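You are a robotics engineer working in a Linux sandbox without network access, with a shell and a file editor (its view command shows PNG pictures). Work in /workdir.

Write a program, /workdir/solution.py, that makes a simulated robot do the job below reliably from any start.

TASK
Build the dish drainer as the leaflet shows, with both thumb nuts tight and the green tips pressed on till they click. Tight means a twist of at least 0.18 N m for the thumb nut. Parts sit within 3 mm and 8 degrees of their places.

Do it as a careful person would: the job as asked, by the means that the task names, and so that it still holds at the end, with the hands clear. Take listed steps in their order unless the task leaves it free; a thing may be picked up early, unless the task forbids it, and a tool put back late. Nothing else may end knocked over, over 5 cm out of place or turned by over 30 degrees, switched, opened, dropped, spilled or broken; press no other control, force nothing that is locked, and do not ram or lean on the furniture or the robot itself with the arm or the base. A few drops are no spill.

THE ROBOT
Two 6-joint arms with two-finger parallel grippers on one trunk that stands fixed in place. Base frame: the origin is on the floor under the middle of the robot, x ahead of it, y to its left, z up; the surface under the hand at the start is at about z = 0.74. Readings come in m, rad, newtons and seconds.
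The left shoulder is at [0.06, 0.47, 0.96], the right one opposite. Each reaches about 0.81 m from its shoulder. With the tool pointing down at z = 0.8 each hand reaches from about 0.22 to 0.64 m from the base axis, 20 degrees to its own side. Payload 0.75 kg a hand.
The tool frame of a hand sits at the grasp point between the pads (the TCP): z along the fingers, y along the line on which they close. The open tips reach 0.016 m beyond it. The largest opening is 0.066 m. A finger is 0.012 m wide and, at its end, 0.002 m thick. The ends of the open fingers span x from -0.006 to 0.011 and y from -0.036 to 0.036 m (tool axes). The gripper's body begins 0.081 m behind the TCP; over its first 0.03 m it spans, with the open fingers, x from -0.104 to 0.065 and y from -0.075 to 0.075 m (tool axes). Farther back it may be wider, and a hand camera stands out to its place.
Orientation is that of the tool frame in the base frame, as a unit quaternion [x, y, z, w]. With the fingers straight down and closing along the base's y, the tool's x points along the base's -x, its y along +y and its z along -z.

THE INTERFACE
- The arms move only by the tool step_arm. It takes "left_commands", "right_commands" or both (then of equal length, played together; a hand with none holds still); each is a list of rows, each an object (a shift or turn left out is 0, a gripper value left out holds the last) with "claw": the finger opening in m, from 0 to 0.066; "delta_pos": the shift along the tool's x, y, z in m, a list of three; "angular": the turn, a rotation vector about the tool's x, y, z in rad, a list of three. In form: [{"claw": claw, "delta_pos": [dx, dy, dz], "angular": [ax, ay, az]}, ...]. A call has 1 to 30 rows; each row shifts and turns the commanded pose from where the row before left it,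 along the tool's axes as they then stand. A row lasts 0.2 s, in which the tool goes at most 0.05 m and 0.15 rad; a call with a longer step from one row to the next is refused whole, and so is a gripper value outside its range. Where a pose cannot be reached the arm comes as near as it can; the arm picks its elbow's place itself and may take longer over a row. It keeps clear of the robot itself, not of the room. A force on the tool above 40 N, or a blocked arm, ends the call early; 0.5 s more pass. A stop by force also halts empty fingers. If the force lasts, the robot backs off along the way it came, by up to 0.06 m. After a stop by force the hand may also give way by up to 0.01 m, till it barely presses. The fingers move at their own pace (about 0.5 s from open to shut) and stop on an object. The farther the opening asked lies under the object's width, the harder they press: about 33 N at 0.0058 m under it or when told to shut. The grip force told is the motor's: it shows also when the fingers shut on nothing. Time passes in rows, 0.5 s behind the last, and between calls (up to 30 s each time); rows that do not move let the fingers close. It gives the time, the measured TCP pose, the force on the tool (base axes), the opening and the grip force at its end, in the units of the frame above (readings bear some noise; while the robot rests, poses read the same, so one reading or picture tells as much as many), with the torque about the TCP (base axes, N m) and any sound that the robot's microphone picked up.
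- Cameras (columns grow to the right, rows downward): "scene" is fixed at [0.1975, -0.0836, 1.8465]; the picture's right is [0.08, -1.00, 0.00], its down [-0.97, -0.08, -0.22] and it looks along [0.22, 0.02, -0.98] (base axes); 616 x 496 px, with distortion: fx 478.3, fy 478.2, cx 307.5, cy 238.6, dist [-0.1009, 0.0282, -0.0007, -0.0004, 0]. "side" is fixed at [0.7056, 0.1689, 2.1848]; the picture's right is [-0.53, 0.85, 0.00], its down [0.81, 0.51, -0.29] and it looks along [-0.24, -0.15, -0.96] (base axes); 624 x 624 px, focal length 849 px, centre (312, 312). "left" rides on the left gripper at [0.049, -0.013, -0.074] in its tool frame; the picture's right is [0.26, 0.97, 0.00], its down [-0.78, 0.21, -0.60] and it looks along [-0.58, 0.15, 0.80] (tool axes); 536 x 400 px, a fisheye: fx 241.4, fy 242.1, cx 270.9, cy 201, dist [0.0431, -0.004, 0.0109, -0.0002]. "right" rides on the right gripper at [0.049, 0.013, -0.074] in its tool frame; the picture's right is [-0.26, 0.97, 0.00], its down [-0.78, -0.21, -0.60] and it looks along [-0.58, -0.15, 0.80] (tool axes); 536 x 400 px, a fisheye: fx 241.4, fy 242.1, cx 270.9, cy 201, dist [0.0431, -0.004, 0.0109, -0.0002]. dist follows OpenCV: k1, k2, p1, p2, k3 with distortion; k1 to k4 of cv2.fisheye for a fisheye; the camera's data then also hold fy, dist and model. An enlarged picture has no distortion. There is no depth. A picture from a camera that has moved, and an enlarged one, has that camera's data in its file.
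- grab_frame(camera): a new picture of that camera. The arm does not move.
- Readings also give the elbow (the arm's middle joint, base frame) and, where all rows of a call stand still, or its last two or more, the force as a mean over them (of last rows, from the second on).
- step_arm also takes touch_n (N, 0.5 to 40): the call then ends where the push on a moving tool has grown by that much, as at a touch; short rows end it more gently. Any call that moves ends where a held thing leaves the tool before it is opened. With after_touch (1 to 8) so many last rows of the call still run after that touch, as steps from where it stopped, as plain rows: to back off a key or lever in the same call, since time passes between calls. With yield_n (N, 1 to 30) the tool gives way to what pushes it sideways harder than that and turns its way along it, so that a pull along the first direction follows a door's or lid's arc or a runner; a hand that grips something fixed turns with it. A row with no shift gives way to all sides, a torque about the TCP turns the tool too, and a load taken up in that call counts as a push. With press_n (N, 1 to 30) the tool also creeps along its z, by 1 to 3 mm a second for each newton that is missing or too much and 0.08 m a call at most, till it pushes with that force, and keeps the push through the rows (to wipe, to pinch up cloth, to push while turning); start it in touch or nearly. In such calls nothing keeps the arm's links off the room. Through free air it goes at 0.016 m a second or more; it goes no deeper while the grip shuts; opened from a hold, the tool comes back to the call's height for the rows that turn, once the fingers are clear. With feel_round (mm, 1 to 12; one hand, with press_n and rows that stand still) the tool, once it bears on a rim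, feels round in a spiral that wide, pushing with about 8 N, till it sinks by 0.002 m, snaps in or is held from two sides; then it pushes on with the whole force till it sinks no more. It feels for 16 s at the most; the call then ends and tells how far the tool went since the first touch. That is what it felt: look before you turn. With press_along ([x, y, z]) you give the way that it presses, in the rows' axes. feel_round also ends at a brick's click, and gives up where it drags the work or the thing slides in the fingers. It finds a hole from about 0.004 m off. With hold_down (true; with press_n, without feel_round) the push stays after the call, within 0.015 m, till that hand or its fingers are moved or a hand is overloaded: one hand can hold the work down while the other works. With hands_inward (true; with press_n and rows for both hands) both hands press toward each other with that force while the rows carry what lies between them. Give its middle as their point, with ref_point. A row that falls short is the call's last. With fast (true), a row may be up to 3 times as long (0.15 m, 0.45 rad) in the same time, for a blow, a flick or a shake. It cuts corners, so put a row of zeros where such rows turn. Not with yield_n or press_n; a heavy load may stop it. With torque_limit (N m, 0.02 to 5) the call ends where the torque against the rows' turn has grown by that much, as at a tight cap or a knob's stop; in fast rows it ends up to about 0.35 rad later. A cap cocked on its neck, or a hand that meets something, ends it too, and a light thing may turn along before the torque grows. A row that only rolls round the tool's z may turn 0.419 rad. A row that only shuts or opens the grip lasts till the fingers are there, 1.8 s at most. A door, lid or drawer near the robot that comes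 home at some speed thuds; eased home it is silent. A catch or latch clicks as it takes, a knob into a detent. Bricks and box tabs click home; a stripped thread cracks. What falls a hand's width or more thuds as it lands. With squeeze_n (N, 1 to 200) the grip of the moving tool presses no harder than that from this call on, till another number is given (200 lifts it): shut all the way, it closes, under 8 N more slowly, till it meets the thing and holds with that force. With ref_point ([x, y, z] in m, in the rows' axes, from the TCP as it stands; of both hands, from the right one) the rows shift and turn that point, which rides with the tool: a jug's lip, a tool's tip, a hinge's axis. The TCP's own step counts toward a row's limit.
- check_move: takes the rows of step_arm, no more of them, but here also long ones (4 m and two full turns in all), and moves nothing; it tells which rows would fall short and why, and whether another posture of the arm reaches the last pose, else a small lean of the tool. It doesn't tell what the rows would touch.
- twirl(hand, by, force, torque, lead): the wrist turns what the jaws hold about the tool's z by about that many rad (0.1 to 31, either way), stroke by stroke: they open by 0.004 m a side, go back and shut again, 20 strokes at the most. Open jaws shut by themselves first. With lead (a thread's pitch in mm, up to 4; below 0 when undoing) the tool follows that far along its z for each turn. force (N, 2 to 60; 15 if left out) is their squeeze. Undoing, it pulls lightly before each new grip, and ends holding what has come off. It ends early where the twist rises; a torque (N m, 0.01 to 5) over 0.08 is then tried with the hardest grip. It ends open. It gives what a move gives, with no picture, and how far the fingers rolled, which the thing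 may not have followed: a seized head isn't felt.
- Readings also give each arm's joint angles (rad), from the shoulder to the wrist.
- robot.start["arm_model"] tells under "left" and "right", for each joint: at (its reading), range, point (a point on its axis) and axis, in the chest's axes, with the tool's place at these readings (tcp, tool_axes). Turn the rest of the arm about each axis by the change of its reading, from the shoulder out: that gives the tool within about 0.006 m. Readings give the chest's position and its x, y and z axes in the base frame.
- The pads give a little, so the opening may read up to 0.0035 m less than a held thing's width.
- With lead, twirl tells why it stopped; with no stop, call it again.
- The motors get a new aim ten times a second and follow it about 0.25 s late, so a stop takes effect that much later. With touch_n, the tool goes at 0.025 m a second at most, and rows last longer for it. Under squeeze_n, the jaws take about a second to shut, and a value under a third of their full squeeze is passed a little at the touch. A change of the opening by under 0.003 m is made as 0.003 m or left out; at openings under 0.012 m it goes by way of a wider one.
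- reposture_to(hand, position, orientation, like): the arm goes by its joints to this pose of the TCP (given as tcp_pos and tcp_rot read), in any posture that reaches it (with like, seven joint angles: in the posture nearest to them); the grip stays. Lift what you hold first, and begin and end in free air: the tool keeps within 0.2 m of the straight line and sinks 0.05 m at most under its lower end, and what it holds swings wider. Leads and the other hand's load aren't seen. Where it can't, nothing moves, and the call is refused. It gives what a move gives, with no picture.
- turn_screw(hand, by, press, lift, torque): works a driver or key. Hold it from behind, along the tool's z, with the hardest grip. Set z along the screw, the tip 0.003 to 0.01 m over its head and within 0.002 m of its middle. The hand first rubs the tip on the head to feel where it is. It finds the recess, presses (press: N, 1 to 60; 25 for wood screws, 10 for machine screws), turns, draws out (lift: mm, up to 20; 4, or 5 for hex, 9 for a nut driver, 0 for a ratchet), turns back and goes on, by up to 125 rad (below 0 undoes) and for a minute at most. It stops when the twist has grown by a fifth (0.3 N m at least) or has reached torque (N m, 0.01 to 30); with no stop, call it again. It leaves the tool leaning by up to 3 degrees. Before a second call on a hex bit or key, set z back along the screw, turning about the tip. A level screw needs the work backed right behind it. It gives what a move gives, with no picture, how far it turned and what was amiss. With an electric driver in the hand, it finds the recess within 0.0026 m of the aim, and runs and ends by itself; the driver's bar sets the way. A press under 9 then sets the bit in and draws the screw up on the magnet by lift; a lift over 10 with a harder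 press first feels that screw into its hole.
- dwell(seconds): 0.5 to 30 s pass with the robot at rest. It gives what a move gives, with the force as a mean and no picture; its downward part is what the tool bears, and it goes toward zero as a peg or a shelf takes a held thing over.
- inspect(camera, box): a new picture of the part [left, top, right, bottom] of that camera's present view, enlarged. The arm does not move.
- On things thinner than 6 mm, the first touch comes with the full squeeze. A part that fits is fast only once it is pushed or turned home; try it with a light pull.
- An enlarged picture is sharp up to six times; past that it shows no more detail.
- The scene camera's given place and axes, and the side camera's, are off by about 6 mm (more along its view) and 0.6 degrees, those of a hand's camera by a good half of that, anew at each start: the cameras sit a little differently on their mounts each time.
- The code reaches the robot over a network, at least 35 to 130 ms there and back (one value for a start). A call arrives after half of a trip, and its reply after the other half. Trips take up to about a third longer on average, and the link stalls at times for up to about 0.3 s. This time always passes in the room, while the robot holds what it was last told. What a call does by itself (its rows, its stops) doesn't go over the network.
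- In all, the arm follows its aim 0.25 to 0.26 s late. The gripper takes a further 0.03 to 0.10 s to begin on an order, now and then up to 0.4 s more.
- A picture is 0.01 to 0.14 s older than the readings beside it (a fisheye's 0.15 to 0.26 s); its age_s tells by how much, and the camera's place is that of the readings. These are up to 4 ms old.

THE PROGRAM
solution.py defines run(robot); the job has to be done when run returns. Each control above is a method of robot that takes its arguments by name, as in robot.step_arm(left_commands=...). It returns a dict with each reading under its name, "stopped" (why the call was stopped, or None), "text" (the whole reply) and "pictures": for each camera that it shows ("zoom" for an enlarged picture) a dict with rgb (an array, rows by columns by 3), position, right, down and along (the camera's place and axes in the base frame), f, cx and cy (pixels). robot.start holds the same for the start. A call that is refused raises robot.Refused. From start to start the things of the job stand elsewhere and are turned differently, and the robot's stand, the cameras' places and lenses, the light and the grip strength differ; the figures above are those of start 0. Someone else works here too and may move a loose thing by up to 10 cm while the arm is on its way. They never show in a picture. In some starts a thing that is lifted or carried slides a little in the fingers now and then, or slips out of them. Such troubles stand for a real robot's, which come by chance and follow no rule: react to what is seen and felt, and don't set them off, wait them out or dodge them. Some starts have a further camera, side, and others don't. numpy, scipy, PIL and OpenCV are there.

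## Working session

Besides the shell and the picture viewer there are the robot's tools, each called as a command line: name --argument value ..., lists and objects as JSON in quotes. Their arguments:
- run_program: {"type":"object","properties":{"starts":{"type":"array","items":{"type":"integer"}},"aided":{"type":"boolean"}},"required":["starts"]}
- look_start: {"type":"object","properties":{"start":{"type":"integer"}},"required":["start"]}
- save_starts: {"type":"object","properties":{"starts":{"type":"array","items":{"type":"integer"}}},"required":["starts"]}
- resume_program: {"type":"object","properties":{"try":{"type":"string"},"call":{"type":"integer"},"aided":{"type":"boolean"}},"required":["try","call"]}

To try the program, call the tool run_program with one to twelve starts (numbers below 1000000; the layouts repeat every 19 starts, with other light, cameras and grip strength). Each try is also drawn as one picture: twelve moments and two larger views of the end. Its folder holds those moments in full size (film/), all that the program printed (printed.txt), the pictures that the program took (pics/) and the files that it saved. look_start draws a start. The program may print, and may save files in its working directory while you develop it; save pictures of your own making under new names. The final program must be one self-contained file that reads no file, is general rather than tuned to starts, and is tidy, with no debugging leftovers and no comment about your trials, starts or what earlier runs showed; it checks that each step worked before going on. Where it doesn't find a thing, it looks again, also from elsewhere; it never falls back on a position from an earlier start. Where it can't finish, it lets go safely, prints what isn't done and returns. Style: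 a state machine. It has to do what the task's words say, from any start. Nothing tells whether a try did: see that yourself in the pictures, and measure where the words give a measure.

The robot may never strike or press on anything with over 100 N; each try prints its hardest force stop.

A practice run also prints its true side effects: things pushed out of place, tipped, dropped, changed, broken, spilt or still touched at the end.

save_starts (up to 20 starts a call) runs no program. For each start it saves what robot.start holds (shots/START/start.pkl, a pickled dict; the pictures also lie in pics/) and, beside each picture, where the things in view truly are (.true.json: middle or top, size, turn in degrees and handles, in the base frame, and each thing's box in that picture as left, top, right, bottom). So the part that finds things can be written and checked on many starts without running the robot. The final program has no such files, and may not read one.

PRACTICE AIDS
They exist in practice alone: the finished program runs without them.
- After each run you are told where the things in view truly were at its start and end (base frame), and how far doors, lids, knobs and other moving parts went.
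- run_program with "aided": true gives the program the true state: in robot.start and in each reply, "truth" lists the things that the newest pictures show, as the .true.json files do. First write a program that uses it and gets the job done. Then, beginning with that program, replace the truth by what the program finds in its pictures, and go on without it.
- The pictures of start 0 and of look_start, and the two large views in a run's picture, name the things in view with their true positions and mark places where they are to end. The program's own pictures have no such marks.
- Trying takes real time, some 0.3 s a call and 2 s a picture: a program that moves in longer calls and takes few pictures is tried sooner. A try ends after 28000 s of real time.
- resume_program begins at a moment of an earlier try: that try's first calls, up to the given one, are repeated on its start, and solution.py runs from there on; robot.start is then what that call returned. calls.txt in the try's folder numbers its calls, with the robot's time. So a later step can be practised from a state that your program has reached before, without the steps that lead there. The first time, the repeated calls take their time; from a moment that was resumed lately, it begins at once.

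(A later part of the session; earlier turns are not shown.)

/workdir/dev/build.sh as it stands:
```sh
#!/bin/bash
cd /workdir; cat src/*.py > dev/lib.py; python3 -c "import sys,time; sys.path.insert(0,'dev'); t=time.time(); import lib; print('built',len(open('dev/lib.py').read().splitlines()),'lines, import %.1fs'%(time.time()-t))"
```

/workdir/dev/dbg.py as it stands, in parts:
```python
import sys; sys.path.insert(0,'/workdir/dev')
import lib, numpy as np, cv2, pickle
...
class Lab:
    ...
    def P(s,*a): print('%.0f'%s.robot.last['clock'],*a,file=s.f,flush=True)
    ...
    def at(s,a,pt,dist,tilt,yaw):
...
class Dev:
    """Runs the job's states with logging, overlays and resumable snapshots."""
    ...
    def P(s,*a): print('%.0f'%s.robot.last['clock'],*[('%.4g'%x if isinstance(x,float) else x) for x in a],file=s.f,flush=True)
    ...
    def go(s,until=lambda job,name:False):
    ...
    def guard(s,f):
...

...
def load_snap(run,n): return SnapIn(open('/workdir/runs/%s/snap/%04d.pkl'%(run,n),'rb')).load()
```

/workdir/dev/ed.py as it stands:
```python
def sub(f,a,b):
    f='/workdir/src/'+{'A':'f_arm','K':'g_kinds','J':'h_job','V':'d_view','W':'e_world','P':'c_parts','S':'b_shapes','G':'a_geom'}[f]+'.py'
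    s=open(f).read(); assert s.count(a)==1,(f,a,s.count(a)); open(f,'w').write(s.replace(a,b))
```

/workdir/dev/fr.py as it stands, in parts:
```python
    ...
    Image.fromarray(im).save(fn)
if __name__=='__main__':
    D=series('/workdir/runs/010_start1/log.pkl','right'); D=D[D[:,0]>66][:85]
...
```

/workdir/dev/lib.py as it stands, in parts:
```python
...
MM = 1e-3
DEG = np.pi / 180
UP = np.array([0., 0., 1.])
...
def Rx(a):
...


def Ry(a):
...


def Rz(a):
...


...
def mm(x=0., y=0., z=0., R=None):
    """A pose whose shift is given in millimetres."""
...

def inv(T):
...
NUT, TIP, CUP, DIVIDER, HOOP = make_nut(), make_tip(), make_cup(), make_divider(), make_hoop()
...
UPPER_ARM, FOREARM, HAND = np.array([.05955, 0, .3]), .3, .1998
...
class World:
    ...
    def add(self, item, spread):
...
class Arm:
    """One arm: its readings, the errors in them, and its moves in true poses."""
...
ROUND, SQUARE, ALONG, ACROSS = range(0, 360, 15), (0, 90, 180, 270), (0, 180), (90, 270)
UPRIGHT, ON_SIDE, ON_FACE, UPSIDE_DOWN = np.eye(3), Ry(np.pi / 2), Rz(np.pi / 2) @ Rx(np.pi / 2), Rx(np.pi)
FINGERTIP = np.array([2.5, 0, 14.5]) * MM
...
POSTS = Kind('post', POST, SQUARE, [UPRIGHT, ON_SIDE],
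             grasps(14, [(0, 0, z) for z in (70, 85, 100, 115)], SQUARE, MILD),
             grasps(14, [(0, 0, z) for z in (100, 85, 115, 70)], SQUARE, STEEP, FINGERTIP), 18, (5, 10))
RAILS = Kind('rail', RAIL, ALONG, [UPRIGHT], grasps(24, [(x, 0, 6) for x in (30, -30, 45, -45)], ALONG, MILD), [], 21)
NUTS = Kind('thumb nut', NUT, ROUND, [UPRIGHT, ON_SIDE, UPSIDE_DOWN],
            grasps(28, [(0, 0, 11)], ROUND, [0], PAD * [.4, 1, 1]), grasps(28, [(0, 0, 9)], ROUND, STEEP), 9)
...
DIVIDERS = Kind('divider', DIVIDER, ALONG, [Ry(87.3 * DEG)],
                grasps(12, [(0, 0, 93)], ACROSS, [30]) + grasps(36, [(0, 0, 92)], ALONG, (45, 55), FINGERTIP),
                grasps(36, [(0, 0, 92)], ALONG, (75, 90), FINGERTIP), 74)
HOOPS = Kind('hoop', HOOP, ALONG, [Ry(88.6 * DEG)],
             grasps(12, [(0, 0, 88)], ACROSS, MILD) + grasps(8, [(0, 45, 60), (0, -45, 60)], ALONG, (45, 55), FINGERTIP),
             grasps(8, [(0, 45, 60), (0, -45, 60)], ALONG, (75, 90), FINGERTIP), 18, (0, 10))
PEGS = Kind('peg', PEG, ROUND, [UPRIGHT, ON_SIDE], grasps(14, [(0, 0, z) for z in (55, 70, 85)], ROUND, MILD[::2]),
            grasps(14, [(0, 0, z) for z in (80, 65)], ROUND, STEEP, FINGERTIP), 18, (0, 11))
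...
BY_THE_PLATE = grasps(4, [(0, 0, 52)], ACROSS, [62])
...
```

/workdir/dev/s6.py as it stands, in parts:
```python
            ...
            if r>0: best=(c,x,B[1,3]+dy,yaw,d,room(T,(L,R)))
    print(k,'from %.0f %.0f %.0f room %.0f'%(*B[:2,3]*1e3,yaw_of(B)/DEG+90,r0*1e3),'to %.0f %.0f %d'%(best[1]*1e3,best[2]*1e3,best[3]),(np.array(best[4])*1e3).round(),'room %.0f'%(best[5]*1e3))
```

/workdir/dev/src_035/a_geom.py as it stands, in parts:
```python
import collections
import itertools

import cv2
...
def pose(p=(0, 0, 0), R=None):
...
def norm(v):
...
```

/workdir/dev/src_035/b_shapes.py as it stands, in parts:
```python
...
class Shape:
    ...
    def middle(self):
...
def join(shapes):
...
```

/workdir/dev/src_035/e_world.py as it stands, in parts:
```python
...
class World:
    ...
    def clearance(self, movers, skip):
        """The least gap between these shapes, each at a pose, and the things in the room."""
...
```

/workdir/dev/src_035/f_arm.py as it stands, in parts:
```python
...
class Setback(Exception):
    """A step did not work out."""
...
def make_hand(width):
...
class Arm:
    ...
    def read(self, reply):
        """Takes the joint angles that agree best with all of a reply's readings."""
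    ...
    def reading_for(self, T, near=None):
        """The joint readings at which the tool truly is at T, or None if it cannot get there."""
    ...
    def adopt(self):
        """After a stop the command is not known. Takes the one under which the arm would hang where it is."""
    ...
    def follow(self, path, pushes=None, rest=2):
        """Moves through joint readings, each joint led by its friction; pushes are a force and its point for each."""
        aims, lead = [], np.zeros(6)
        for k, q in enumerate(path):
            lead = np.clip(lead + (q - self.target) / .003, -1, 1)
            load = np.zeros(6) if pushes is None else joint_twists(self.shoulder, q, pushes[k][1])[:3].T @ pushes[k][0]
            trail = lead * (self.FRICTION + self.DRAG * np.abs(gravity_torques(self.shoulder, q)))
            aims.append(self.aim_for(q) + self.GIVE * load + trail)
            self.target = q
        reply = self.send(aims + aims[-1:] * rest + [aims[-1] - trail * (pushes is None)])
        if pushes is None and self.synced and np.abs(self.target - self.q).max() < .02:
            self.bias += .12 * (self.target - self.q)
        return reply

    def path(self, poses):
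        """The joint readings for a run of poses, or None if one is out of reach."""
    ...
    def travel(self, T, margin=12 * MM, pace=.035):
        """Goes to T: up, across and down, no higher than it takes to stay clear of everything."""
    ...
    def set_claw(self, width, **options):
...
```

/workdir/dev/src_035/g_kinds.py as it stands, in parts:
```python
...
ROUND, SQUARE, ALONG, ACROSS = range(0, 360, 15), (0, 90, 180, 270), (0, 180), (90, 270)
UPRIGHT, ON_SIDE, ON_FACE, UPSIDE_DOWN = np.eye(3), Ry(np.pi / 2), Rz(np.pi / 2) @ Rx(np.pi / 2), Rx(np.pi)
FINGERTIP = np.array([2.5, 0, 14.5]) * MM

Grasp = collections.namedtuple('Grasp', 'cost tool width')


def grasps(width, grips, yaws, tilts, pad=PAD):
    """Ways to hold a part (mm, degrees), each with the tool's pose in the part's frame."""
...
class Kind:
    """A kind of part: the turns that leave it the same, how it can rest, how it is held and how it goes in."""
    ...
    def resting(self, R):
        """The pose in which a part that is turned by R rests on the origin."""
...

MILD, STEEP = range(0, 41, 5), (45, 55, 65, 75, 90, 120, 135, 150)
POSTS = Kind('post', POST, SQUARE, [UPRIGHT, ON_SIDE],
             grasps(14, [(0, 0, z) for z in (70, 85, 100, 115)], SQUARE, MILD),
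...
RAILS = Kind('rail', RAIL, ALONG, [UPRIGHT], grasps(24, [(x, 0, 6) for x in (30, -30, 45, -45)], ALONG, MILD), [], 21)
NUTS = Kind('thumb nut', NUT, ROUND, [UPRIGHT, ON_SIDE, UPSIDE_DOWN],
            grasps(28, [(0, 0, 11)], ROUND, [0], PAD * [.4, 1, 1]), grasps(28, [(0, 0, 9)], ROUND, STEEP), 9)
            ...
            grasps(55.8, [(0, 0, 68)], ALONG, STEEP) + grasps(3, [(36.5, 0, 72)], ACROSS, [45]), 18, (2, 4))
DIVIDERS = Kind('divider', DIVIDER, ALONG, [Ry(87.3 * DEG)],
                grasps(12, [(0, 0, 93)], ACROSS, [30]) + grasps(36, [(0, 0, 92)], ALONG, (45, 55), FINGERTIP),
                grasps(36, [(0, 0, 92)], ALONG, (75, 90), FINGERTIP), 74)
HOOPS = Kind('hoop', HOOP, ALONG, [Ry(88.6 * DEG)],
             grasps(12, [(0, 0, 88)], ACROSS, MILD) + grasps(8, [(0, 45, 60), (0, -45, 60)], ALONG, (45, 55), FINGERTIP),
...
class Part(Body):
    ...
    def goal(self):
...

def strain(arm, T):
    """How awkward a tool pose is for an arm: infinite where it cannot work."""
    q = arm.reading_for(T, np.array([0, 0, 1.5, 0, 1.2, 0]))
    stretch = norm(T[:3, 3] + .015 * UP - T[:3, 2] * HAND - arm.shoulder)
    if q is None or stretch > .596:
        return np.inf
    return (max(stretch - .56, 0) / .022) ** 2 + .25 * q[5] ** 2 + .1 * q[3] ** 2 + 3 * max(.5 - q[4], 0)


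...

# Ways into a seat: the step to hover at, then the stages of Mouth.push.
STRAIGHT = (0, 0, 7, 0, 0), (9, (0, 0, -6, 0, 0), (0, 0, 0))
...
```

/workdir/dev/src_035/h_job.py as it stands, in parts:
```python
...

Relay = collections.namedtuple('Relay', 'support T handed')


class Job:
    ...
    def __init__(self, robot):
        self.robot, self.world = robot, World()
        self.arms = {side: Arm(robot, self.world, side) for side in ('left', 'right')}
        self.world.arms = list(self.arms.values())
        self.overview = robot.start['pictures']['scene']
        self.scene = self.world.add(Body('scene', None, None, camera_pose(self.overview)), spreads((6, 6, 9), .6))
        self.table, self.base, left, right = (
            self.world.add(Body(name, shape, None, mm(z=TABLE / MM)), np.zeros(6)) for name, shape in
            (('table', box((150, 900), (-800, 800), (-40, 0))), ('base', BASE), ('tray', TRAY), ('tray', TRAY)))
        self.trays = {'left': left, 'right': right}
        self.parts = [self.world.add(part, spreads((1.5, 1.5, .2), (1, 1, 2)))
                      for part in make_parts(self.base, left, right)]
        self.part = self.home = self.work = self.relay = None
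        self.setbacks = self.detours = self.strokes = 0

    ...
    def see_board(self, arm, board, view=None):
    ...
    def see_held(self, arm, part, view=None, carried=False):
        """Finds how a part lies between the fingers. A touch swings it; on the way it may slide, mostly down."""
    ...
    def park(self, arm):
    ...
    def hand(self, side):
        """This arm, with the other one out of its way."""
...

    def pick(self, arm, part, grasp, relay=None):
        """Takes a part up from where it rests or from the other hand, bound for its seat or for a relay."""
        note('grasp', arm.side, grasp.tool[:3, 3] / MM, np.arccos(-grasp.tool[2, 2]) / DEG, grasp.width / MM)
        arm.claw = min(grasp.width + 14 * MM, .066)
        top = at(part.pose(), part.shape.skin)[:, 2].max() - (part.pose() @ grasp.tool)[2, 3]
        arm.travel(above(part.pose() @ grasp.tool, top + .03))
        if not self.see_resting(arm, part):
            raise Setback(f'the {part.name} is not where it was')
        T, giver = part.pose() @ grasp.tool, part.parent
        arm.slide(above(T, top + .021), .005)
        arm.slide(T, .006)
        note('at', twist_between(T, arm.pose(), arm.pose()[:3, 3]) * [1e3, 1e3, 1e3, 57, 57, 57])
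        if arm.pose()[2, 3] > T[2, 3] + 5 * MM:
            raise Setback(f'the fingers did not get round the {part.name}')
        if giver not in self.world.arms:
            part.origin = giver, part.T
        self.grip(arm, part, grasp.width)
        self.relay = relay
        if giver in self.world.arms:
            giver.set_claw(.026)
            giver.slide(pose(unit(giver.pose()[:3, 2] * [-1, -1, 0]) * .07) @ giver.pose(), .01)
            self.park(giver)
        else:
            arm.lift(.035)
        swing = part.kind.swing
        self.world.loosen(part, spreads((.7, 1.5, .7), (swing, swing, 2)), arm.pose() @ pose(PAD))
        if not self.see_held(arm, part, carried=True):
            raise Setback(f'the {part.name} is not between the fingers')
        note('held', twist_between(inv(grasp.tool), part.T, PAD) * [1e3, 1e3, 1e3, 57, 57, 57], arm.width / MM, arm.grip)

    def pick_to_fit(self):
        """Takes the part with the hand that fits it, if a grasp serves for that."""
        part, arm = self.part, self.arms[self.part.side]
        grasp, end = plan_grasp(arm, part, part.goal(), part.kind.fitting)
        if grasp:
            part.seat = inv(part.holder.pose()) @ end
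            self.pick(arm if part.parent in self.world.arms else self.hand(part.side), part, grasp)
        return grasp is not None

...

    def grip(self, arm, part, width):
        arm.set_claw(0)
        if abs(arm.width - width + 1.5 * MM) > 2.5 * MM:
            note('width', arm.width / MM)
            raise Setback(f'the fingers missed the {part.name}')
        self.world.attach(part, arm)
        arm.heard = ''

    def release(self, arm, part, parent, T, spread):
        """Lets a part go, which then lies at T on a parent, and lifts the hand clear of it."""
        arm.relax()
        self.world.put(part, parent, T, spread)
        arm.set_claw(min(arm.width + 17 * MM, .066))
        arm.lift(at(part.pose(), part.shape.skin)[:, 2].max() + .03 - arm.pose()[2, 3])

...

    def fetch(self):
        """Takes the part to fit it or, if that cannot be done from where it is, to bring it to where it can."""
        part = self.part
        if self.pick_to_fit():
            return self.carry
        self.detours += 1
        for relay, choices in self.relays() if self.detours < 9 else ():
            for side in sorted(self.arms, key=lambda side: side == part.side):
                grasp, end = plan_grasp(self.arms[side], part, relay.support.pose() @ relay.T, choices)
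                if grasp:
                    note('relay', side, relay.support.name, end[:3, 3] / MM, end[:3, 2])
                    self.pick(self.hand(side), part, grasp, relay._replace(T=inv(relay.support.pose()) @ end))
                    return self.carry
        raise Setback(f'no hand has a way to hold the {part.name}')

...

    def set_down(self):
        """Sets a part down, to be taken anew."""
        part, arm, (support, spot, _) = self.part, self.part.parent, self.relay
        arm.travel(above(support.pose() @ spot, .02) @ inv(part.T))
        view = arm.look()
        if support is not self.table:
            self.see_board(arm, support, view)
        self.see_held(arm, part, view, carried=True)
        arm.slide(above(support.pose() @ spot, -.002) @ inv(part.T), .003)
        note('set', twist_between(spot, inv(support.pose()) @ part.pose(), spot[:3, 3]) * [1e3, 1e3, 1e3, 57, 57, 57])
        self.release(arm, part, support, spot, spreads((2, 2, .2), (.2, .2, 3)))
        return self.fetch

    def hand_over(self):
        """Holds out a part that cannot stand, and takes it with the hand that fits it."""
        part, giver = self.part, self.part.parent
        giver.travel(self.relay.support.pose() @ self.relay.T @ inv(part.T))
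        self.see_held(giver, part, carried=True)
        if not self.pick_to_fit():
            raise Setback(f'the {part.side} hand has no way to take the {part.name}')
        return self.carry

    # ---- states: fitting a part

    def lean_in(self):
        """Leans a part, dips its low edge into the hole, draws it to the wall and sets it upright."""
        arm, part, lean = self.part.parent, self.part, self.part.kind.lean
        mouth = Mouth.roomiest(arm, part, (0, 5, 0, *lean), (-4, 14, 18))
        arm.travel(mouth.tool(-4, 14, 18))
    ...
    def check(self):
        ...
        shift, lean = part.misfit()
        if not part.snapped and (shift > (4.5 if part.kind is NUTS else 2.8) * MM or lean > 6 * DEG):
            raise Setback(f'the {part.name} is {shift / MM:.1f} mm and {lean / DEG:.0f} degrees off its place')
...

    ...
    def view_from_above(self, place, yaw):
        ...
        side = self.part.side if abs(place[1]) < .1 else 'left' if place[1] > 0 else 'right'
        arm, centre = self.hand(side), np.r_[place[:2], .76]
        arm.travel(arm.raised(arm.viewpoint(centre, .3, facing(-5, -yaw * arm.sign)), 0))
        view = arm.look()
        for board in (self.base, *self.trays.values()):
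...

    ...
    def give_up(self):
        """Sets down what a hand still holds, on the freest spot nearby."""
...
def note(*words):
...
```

```bash
cd /workdir; cat runs/037_start51/out.txt | grep -v " see " | sed 's/  */ /g; s/\[ /[/g'
```

```text
767 start hand [-0.78 -0.49 89.55] hoop [-0.73 -0.52 -0.61 0.07 -0.04 0.02] 10.9 [-0.3 -0.2 5.3]
768 relaxed hand [-0.67 -0.35 89.76] hoop [-0.63 -0.3 -0.39 0.12 -0.03 0.02] 10.9 [4.2 -6.6 0.5]
770 eased hand [-0.5 -0.2 89.96] hoop [-0.22 -0.11 -0.45 0.09 -0.13 -0.03] 14.8 [3.3 -5.5 -1.1]
771 opened hand [-0.55 -0.13 90.14] hoop [-0.24 -0.14 -0.41 0.06 -0.1 -0.01] 27.9 [3.7 -5.8 -0.3]
774 shut hand [-0.51 -0.26 90.1 ] hoop [-0.29 -0.38 -0.31 -0.01 -0.13 -0.01] 10.9 [-1.2 0.9 -0.5]
776 opened at once hand [-0.6 -0.27 90.13] hoop [-0.26 -0.3 -0.32 0.01 -0.06 -0.02] 27.9 [3.1 -5.2 -0.1]
779 shut hand [-0.7 -0.53 90.17] hoop [-0.3 -0.37 0.12 0.17 -0.21 0.07] 10.9 [0.7 -2. 0.1]
781 opened at once hand [-1.28 -1.11 88.33] hoop [-0.01 -0.48 -0.3 0.01 -0.17 0.01] 27.9 [4.6 -8.6 -0.9]
784 shut hand [-1.42 -1.38 88.37] hoop [0.23 -0.42 0.64 0.3 -0.86 -0.27] 10.9 [6.2 -10.1 3.5]
786 opened at once hand [-1.51 -1.44 88.45] hoop [0.24 -0.37 -0.2 0.03 -0.75 -0.05] 27.9 [1.7 -0.7 -1.1]
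```

```bash
cd /workdir; python3 dev/st.py 035 | head -50
```

```text
post       24 mean [-0.1 -0.1 -0.1 -0.  -0.  -0. ] min [-1.  -0.8 -1.1 -0.7 -0.2 -0.8] max [0.5 0.5 0.7 0.1 0.2 0.6]
rail       12 mean [ 0.1  0.  -0.3  0.3  0.2  0. ] min [-0.8 -0.3 -0.7 -0.1  0.1 -0.2] max [1.  0.7 0.1 0.5 0.4 0.2]
thumb nut  23 mean [-0.1  0.1  0.5 -0.3 -0.4  0. ] min [-1.9 -1.5 -0.5 -3.3 -3.6 -0.8] max [1.2 1.6 2.6 1.  0.6 0.6]
cup        11 mean [-0.5  0.2 -0.2  0.2  0.   0. ] min [-1.5 -0.2 -0.6  0.1 -0.1 -0.3] max [-0.1  1.   0.1  0.4  0.1  0.3]
divider    10 mean [-0.2 -0.2 -0.2 -0.1  0.2  0.1] min [-0.7 -0.5 -0.5 -0.5 -0.  -0.2] max [0.1 0.1 0.2 0.3 0.4 0.5]
hoop       51 mean [-0.6  0.1 -0.7 -0.1  0.3  0. ] min [-1.3 -0.7 -2.1 -0.4 -2.8 -0.2] max [0.6 1.4 0.4 0.2 4.2 0.2]
peg        36 mean [-0.5  0.1 -0.3 -0.1 -0.1 -0. ] min [-1.5 -0.3 -2.  -0.8 -0.3 -0.3] max [-0.1  0.7  0.6  0.1  0.1  0.2]
tip        36 mean [0.2 0.4 0.7 0.2 0.3 0. ] min [-1.5 -0.7  0.  -0.7 -0.4 -0.3] max [1.1 2.  1.5 1.2 0.9 0.3]
base/ 733: 0.54 0.70 0.89; cup/check 11: 0.88 0.89 0.94; cup/fetch 47: 0.83 0.92 0.96; cup/lean_in 33: 0.84 0.89 0.92; cup/lower_in 10: 0.94 0.95 0.98; cup/push_home 11: 0.88 0.91 0.95; cup/search 4: 0.11 0.16 0.58; cup/set_down 11: 0.89 0.91 0.94; divider/check 10: 0.94 0.94 0.98; divider/fetch 22: 0.88 0.92 0.95; divider/hand_over 30: 0.90 0.93 0.96; divider/lower_in 30: 0.81 0.85 0.89; divider/push_home 23: 0.32 0.80 0.85; divider/search 6: 0.18 0.20 0.42; hoop/check 51: 0.68 0.85 0.91; hoop/fetch 120: 0.12 0.85 0.92; hoop/lean_in 153: 0.72 0.82 0.90; hoop/push_home 52: 0.71 0.83 0.87; hoop/search 14: 0.02 0.04 0.97; hoop/set_down 8: 0.91 0.92 0.94; peg/check 36: 0.55 0.59 0.71; peg/fetch 72: 0.81 0.87 0.92; peg/lean_in 108: 0.47 0.56 0.69; peg/lower_in 36: 0.56 0.60 0.69;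 peg/push_home 95: 0.31 0.44 0.71; post/check 24: 0.64 0.70 0.85; post/fetch 72: 0.73 0.76 0.95; post/lean_in 87: 0.42 0.54 0.78; post/push_home 29: 0.37 0.68 0.87; post/set_down 12: 0.76 0.76 0.80; post/start_nut 23: 0.64 0.66 0.92; rail/check 12: 0.84 0.84 0.88; rail/fetch 24: 0.87 0.89 0.97; rail/lower_in 36: 0.81 0.88 0.90; rail/push_home 20: 0.83 0.84 0.88; thumb nut/check 23: 0.71 0.74 0.82; thumb nut/fetch 76: 0.01 0.62 0.77; thumb nut/regrip_nut 161: 0.60 0.71 0.79; thumb nut/search 7: 0.00 0.00 0.20; thumb nut/set_down 13: 0.56 0.62 0.69; thumb nut/start_nut 49: 0.68 0.71 0.81; tip/check 36: 0.85 0.89 1.00; tip/fetch 73: 0.03 0.80 0.94; tip/lower_in 110: 0.70 0.73 0.84; tip/push_home 171: 0.69 0.73 0.82; tip/search 3: 0.02 0.02 0.03; tray/search 39: 0.35 0.44 0.78; tray/set_down 9: 0.91 0.94 1.00; tray/survey 48: 0.70 0.78 0.83
{'post': [24, 2, 1, 1, 1], 'rail': [12], 'thumb nut': [23, 1, 1, 1], 'cup': [11], 'divider': [10], 'hoop': [51], 'peg': [36], 'tip': [36, 1]}
```

```bash
cd /workdir; cat > /tmp/e2.py <<'EOF'
import sys,re; sys.path.insert(0,'/workdir/dev')
from ed import sub
def between(f,a,b,new):
    f='/workdir/src/'+f+'.py'; s=open(f).read(); assert s.count(a)==1,(a,s.count(a)); i=s.index(a); k=s.index(b,i)
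    open(f,'w').write(s[:i]+new+s[k:])
sub('G','import collections\n','import collections\nimport functools\n')
between('g_kinds','def strain(arm, T):','# Ways into a seat','''class Place(Body):
    """Somewhere to bring a part: the hands that may, their grasps, and the state that puts it there."""

    def __init__(self, support, T, arms, choices, state):
        super().__init__('place', None, support, T)
        self.arms, self.choices, self.state = arms, choices, state


def strain(arm, T):
    """How awkward a tool pose is for an arm: infinite where it cannot work."""
    q = arm.reading_for(T, np.array([0, 0, 1.5, 0, 1.2, 0]))
    stretch = norm(T[:3, 3] + .015 * UP - T[:3, 2] * HAND - arm.shoulder)
    if q is None or not .25 < stretch < .596:
        return np.inf
    return (max(stretch - .56, 0) / .022) ** 2 + .25 * q[5] ** 2 + .1 * q[3] ** 2 + 3 * max(.5 - q[4], 0)


def plan_errand(arm, part, start, goal):
    """The best way, if there is one, in which a hand takes a part from a start to a place."""
    hands = {width: make_hand(min(width + 10 * MM, .066)) for width in {grasp.width for grasp in goal.choices}}
    A, B, known, options = start.pose(), goal.pose(), {}, []

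    def effort(grasp, T):
        tool = T @ grasp.tool
        key = grasp.width, *tool[:3].round(4).flat
        if key not in known:
            clear = at(tool, hands[grasp.width].skin)[:, 2].min() > at(T, part.shape.skin)[:, 2].min() - MM
            known[key] = strain(arm, tool) if clear else np.inf
        return known[key]

    def room(grasp, T, support):
        return arm.world.clearance([(hands[grasp.width], T @ grasp.tool)], [*arm.world.arms, part, support])

    for grasp in goal.choices:
        cost = grasp.cost + effort(grasp, A)
        if cost < np.inf:
            options += [(cost + effort(grasp, B @ turn), grasp, turn) for turn in part.kind.turns]
    least, best = np.inf, None
    for cost, grasp, turn in sorted(options, key=lambda option: option[0])[:150]:
        if cost >= least:
            break
        gaps = room(grasp, A, start.parent), room(grasp, B @ turn, goal.parent)
        cost += max(8 - min(gaps) / MM, 0) / 2
        if min(gaps) > 0 and cost < least:
            least, best = cost, Errand(arm, grasp, goal, goal.T @ turn)
    return best


def first_errand(part, seat, relays):
    """The first errand on the shortest way that leads a part to its seat, by way of up to two relays."""
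    @functools.lru_cache(None)
    def errand(start, stops):
        goals = (relay for relay in relays if errand(relay, stops - 1)) if stops else [seat]
        return next(filter(None, (plan_errand(arm, part, start, goal) for goal in goals for arm in goal.arms)), None)

    return next(filter(None, (errand(part, stops) for stops in range(3))), None)


''')
sub('K',"Grasp = collections.namedtuple('Grasp', 'cost tool width')\n","Grasp = collections.namedtuple('Grasp', 'cost tool width')\nErrand = collections.namedtuple('Errand', 'arm grasp place T')\n")
sub('K',"UPRIGHT, ON_SIDE, ON_FACE, UPSIDE_DOWN = np.eye(3), Ry(np.pi / 2), Rz(np.pi / 2) @ Rx(np.pi / 2), Rx(np.pi)","UPRIGHT, ON_SIDE, ON_FACE = np.eye(3), Ry(np.pi / 2), Rz(np.pi / 2) @ Rx(np.pi / 2)")
sub('K',"[UPRIGHT, ON_SIDE, UPSIDE_DOWN]","[UPRIGHT, ON_SIDE]")
sub('K',"(45, 55, 65, 75, 90, 120, 135, 150)","(45, 55, 65, 75, 90)")
between('g_kinds',"DIVIDERS = Kind(","HOOPS = Kind(","""DIVIDERS = Kind('divider', DIVIDER, ALONG, [Ry(87.3 * DEG), ON_FACE],
                grasps(12, [(0, 0, 93)], ACROSS, (30, 45, 55)) + grasps(36, [(0, 0, 92)], ALONG, (45, 55), FINGERTIP),
                grasps(36, [(0, 0, 92)], ALONG, (75, 90), FINGERTIP) + grasps(12, [(0, 0, 92)], ACROSS, (75, 90)), 74)
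""")
sub('J',"""
Relay = collections.namedtuple('Relay', 'support T handed')
""","")
sub('J',"self.part = self.home = self.work = self.relay = None","self.part = self.errand = self.home = self.work = None")
sub('J','''    def pick(self, arm, part, grasp, relay=None):
        """Takes a part up from where it rests or from the other hand, bound for its seat or for a relay."""
''','''    def pick(self, errand):
        """Takes the part up from where it rests, or from the other hand. Returns the state that goes on with it."""
        part, arm, grasp = self.part, errand.arm, errand.grasp
        note('errand', errand.place.state.__name__, errand.place.parent.name, errand.T[:3, 3] / MM, errand.T[:3, 2])
''')
sub('J',"""        self.relay = relay
""","""        self.errand = errand
        if errand.place.choices is part.kind.fitting:
            part.seat = errand.T
""")
between('h_job',"\n    def pick_to_fit(self):","    def grip(self","""        return errand.place.state

    def seat(self):
        part, kind = self.part, self.part.kind
        state = self.start_nut if kind is NUTS else self.lean_in if any(kind.lean) else self.lower_in
        return Place(part.holder, part.seat, [self.arms[part.side]], kind.fitting, state)

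    def relays(self):
        \"\"\"The places at which the part may be taken anew, the handiest first.\"\"\"
        part, kind = self.part, self.part.kind
        arms = sorted(self.arms.values(), key=lambda arm: arm.side == part.side)
        if kind is DIVIDERS:
            yield Place(self.table, mm(310, 10, 100), arms[:1], BY_THE_PLATE, self.hand_over)
        shared = min((mm(u, -40) for u in range(-100, 100, 5)), key=lambda T: abs((self.base.pose() @ T)[1, 3]))
        spots = [(self.base, shared)] + [(board, mm(x, y)) for board in (self.base, *self.trays.values())
                                         for x in (55, -55) for y in (-50, 60)]
        for rest in kind.rests[:2]:
            for (board, spot), yaw in itertools.product(spots, [0] if rest is UPRIGHT else range(0, 360, 45)):
                T = spot @ pose(R=Rz(yaw * DEG)) @ kind.resting(rest)
                if self.world.clearance([(part.shape, board.pose() @ T)], [part, board, *arms]) > 6 * MM:
                    yield Place(board, T, arms, kind.moving, self.set_down)

""")
between('h_job',"    def fetch(self):","    def set_down(self):",'''    def fetch(self):
        """Takes the part to fit it or, if that cannot be done from where it is, to bring it to where it can."""
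        errand, self.detours = first_errand(self.part, self.seat(), list(self.relays())), self.detours + 1
        if errand is None or self.detours > 12:
            raise Setback(f'no hand has a way to bring the {self.part.name} to its place')
        self.hand(errand.arm.side)
        return self.pick(errand)

''')
sub('J',"part, arm, (support, spot, _) = self.part, self.part.parent, self.relay","part, arm, support, spot = self.part, self.errand.arm, self.errand.place.parent, self.errand.T")
sub('J',"""        if support is not self.table:
            self.see_board(arm, support, view)
""","""        self.see_board(arm, support, view)
""")
between('h_job',"        part, giver = self.part, self.part.parent\n        giver.travel","    # ---- states: fitting",'''        part, giver = self.part, self.errand.arm
        giver.travel(self.table.pose() @ self.errand.T @ inv(part.T))
        self.see_held(giver, part, carried=True)
        errand = plan_errand(self.arms[part.side], part, part, self.seat())
        if errand is None:
            raise Setback(f'the {part.side} hand has no way to take the {part.name}')
        return self.pick(errand)

''')
sub('J',"""between the fingers')
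        return self.carry""","""between the fingers')
        return self.errand.place.state""")
sub('J',"""        arm.set_claw(min(arm.width + 17 * MM, .066))
""","""        for more in (4 * MM, 13 * MM):
            arm.set_claw(min(arm.width + more, .066))
""")
sub('J','''"""Lets a part go, which then lies at T on a parent, and lifts the hand clear of it."""''','''"""Lets a part go at T on a parent, in two steps so that it cannot tip, and lifts the hand clear of it."""''')
sub('J',"""        if not part.snapped and (shift > (4.5 if part.kind is NUTS else 2.8) * MM or lean > 6 * DEG):""",
"""        shifted, leant = shift > (4.5 if part.kind is NUTS else 2.8) * MM, lean > (2 if part.kind is HOOPS else 6) * DEG
        if (shifted or leant) and not part.snapped:""")
sub('J',"""        arm, centre = self.hand(side), np.r_[place[:2], .76]
""","""        arm, centre = self.hand(side), np.r_[place[:2], .76]
        arm.claw = .066
""")
sub('A',"""        if pushes is None and self.synced and np.abs(self.target - self.q).max() < .02:
""","""        short = np.abs(self.target - self.q).max()
        if short > .12:
            self.adopt()
            raise Setback(f'the {self.side} arm fell short of its way')
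        if pushes is None and self.synced and short < .02:
""")
EOF
python3 /tmp/e2.py; dev/build.sh; cat > dev/pl.py <<'EOF'
import sys; sys.path.insert(0,'/workdir/dev')
from dbg import *
import glob,collections,time
def chainplan(j):
    """Simulates fetch without the robot. Returns the steps."""
    p=j.part; out=[]
    for k in range(5):
        e=first_errand(p,j.seat(),list(j.relays()))
        if not e: return out+['none'],False
        t=round(np.arccos(-e.grasp.tool[2,2])/DEG)
        if e.place.choices is p.kind.fitting: return out+['fit%d'%t],True
        out.append('%s%d>%s%s'%(e.arm.side[0],t,e.place.parent.name[:2],'^' if e.T[2,2]>.9 else '_'))
        p.parent,p.T=e.place.parent,e.T
    return out+['loop'],False
def snaps(pattern,names=None):
    for f in sorted(glob.glob('/workdir/runs/%s/out.txt'%pattern)):
        run=f.split('/')[-2]
        for a in [l.split() for l in open(f) if '== call' in l]:
            if a[4]=='fetch' and (names is None or a[5] in names): yield run,int(a[3])
lib.Relay=collections.namedtuple('Relay','support T handed'); Relay=lib.Relay
if __name__=='__main__':
    S=collections.defaultdict(collections.Counter); TT=collections.defaultdict(list)
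    for run,n in snaps(sys.argv[1]):
        j,_=load_snap(run,n); p=j.part; t=time.time(); k=j.parts.index(p); par=p.parent.name
        steps,ok=chainplan(j); S[(p.name,par)][' '.join(steps)]+=1; TT[(p.name,par)].append(time.time()-t)
    for k in sorted(S): print(k,dict(S[k]),'%.1fs'%max(TT[k]))
EOF
time python3 dev/pl.py '035_start4*'
```

```text
built 1766 lines, import 0.6s
('cup', 'base') {'fit5': 9} 0.2s
('cup', 'tray') {'l0>ba^ fit5': 11} 0.4s
('divider', 'tray') {'l62>ta^ fit30': 9} 0.5s
('hoop', 'base') {'fit0': 2, 'fit5': 1} 0.3s
('hoop', 'tray') {'fit0': 35, 'fit55': 1, 'l75>ba_ fit55': 14, 'fit25': 1, 'fit5': 2, 'fit20': 1} 0.5s
('peg', 'tray') {'fit0': 28} 0.4s
('post', 'base') {'fit0': 10} 0.2s
('post', 'tray') {'r0>ba^ fit0': 10, 'fit0': 8, 'fit5': 2} 0.5s
('rail', 'tray') {'fit15': 3, 'fit20': 5, 'fit10': 1, 'fit5': 1} 0.0s
('thumb nut', 'base') {'fit0': 10} 0.8s
('thumb nut', 'tray') {'r0>ba^ fit0': 10, 'fit0': 10, 'none': 1, 'r90>ba_ r45>ba^ fit0': 2} 39.3s
('tip', 'tray') {'fit0': 27, 'fit5': 2} 0.3s
real	2m25.986s
user	2m25.147s
sys	0m0.300s
```

```bash
cd /workdir; (time python3 dev/pl2.py peg,post,cup,rail,hoop 14 > /tmp/a.txt 2>&1) 2>/dev/null & (time python3 dev/pl2.py tip,thumb,divider 14 > /tmp/b.txt 2>&1); wait; cat /tmp/a.txt /tmp/b.txt
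```

```text
Still running in the background as job /tmp/bash_jobs.1000/7f39d398f479 (pid 9156).
```

```bash
cat /tmp/a.txt /tmp/b.txt | cut -c1-260
```

```text
peg ok 11/14 tmax 107
    3 none
    3 r45>ba^ fit0
    2 r65>ba^ fit0
    2 r90>ba^ fit0
    1 r90>tr_ r55>ba^ fit0
    1 r90>ba^ fit10
    1 r90>ba_ r90>ba^ fit0
    1 r90>tr_ r45>ba^ fit0
   bad [('base', [430, -177], -21, 0, 0), ('base', [458, -157], 23, 0, 0), ('base', [435, -251], -14, 0, 0)]
post ok 13/14 tmax 17
    3 r55>ba^ fit0
    3 l90>ba^ fit0
    1 none
    1 r90>ba^ fit5
    1 r75>ba^ fit0
    1 r65>ba^ fit0
    1 l75>ba^ fit0
    1 r90>ba^ fit0
    1 l55>ba^ fit5
    1 l55>ba^ fit0
   bad [('table', [526, -301], -176, 0, 0)]
cup ok 6/14 tmax 8
    8 none
    2 r45>ba^ fit5
    1 l90>ba^ fit5
    1 fit40
    1 r65>ba^ fit5
    1 r75>ba^ fit5
   bad [('base', [415, 23], 33, 0, 1), ('base', [348, -177], -89, 0, 1), ('table', [508, 18], -109, 0, 1), ('base', [355, -43], -20, 0, 0), ('base', [408, 115], -103, 0, 0), ('base', [415, -20], 26, 0, 1), ('base', [417, 14], -58, 0, 1), ('tray', [542, 359], -
rail ok 13/14 tmax 6
    8 fit20
    3 fit25
    1 none
    1 fit0
    1 fit5
   bad [('tray', [408, -257], 0, 1, 0)]
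hoop ok 14/14 tmax 1
    4 fit45
    3 r90>ba_ fit45
    3 fit55
    1 l90>ba_ fit45
    1 l90>tr_ fit55
    1 l90>tr_ fit45
    1 l75>ba_ fit45
   bad []
tip ok 8/14 tmax 96
    6 none
    2 r45>tr^ fit0
    2 r55>ba^ fit5
    1 r55>tr^ fit0
    1 r45>ba^ fit5
    1 r65>tr_ r45>tr^ fit0
    1 r90>tr_ r45>ba^ fit5
   bad [('base', [430, -108], -1, 0, 0), ('table', [408, -205], 82, 0, 0), ('base', [398, -105], 149, 0, 0), ('base', [360, -104], -26, 0, 0), ('base', [323, -6], -15, 0, 0), ('table', [395, -177], -25, 0, 0)]
thumb ok 10/14 tmax 38
    4 none
    4 r55>ba^ fit0
    2 r45>ba^ fit0
    2 l45>ba^ fit0
    1 r65>ba_ r45>ba^ fit0
    1 r90>ba_ r45>ba^ fit0
   bad [('base', [456, 78], -12, 0, 0), ('base', [385, 75], -14, 0, 0), ('base', [466, 58], 137, 0, 0), ('base', [448, 65], 88, 0, 0)]
divider ok 5/14 tmax 19
    9 none
    1 fit55
    1 r75>ba_ fit55
    1 fit45
    1 l90>ba_ fit45
    1 l90>ba_ fit55
   bad [('table', [529, 90], -84, 0, 0), ('base', [472, 0], 70, 0, 0), ('base', [467, 42], -71, 0, 1), ('base', [447, -39], -92, 0, 0), ('table', [514, 56], -83, 0, 1), ('base', [438, 26], -63, 0, 0), ('table', [507, -31], -109, 0, 1), ('base', [395, 70], -103
```

```bash
cd /workdir; cat > dev/drop.py <<'EOF'
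import sys; sys.path.insert(0,'/workdir/dev')
from dbg import *
def drop_test(robot,skip=(4,10,11,14,15,18,19),prob=.6,only=None):
    d=Dev(robot); j=d.job; rng=np.random.default_rng(d.no)
    for k in skip: j.parts[k].fitted=True
    skipped={j.parts[k] for k in skip}
    plan={p:[rng.choice(['slide','travel']),int(rng.integers(2)) if k in(0,3,5,6) else 0] for k,p in enumerate(j.parts) if rng.uniform()<prob and (only is None or k in only)}
    follow=Arm.follow; state={}
    def spy(arm,path,pushes=None,rest=2):
        p=j.part; caller=sys._getframe(1).f_code.co_name
        if p in plan and p.parent is arm and pushes is None and caller==plan[p][0] and (caller=='travel' or sys._getframe(2).f_code.co_name=='lift'):
            second=arm.side==p.side and j.errand.place.choices is p.kind.fitting
            if not plan[p][1] or second:
                n=len(path) if caller=='slide' else max(2,int(len(path)*rng.uniform(.15,1)))
                follow(arm,path[:n],None,0); z=at(p.pose(),p.shape.skin)[:,2].min()
                d.P('DROP',j.parts.index(p),p.name,arm.side,caller,(p.middle()[:2]*1e3).round(),'from %.0f'%(z*1e3)); del plan[p]
                arm.set_claw(min(arm.width+.012,.066)); arm.set_claw(0); arm.adopt(); raise Setback('dropped')
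        return follow(arm,path,pushes,rest)
    Arm.follow=spy
    def holes_free_choose():
        pass
    def until(job,name):
        return name in('give_up','finish')
    def body():
        while True:
            pegs=[p for p in skipped if p.kind is PEGS]
            for p in pegs: p.fitted=False
            def stop(job,name):
                if job.part is not None and job.part.kind is PEGS and name=='fetch':
                    for p in pegs: p.fitted=True
                return name in('give_up','finish')
            d.go(stop)
            if d.state!='give_up' or j.part is None: break
            p=j.part; d.P('FAILED',j.parts.index(p),p.name); print('FAILED',j.parts.index(p),p.name)
            try: j.give_up()
            except Exception as e: d.P('giveup',e)
            for a in j.arms.values():
                try: j.park(a)
                except Exception as e: d.P('park',e); return
            p.fitted=True; skipped.add(p)
            for o in j.parts:
                if o.holder is p or (p.kind in(POSTS,RAILS) and o.kind in(RAILS,NUTS)): o.fitted=True
            d.state='choose'
    import builtins; pr=builtins.print
    lib.print=lambda *a,**k: None
    d.guard(body)
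EOF
cat > solution.py <<'EOF'
import sys; sys.path.insert(0,'/workdir/dev')
from drop import *
def run(robot):
    drop_test(robot)
EOF
cp -r src dev/src_038
```

```text
(no output)
```

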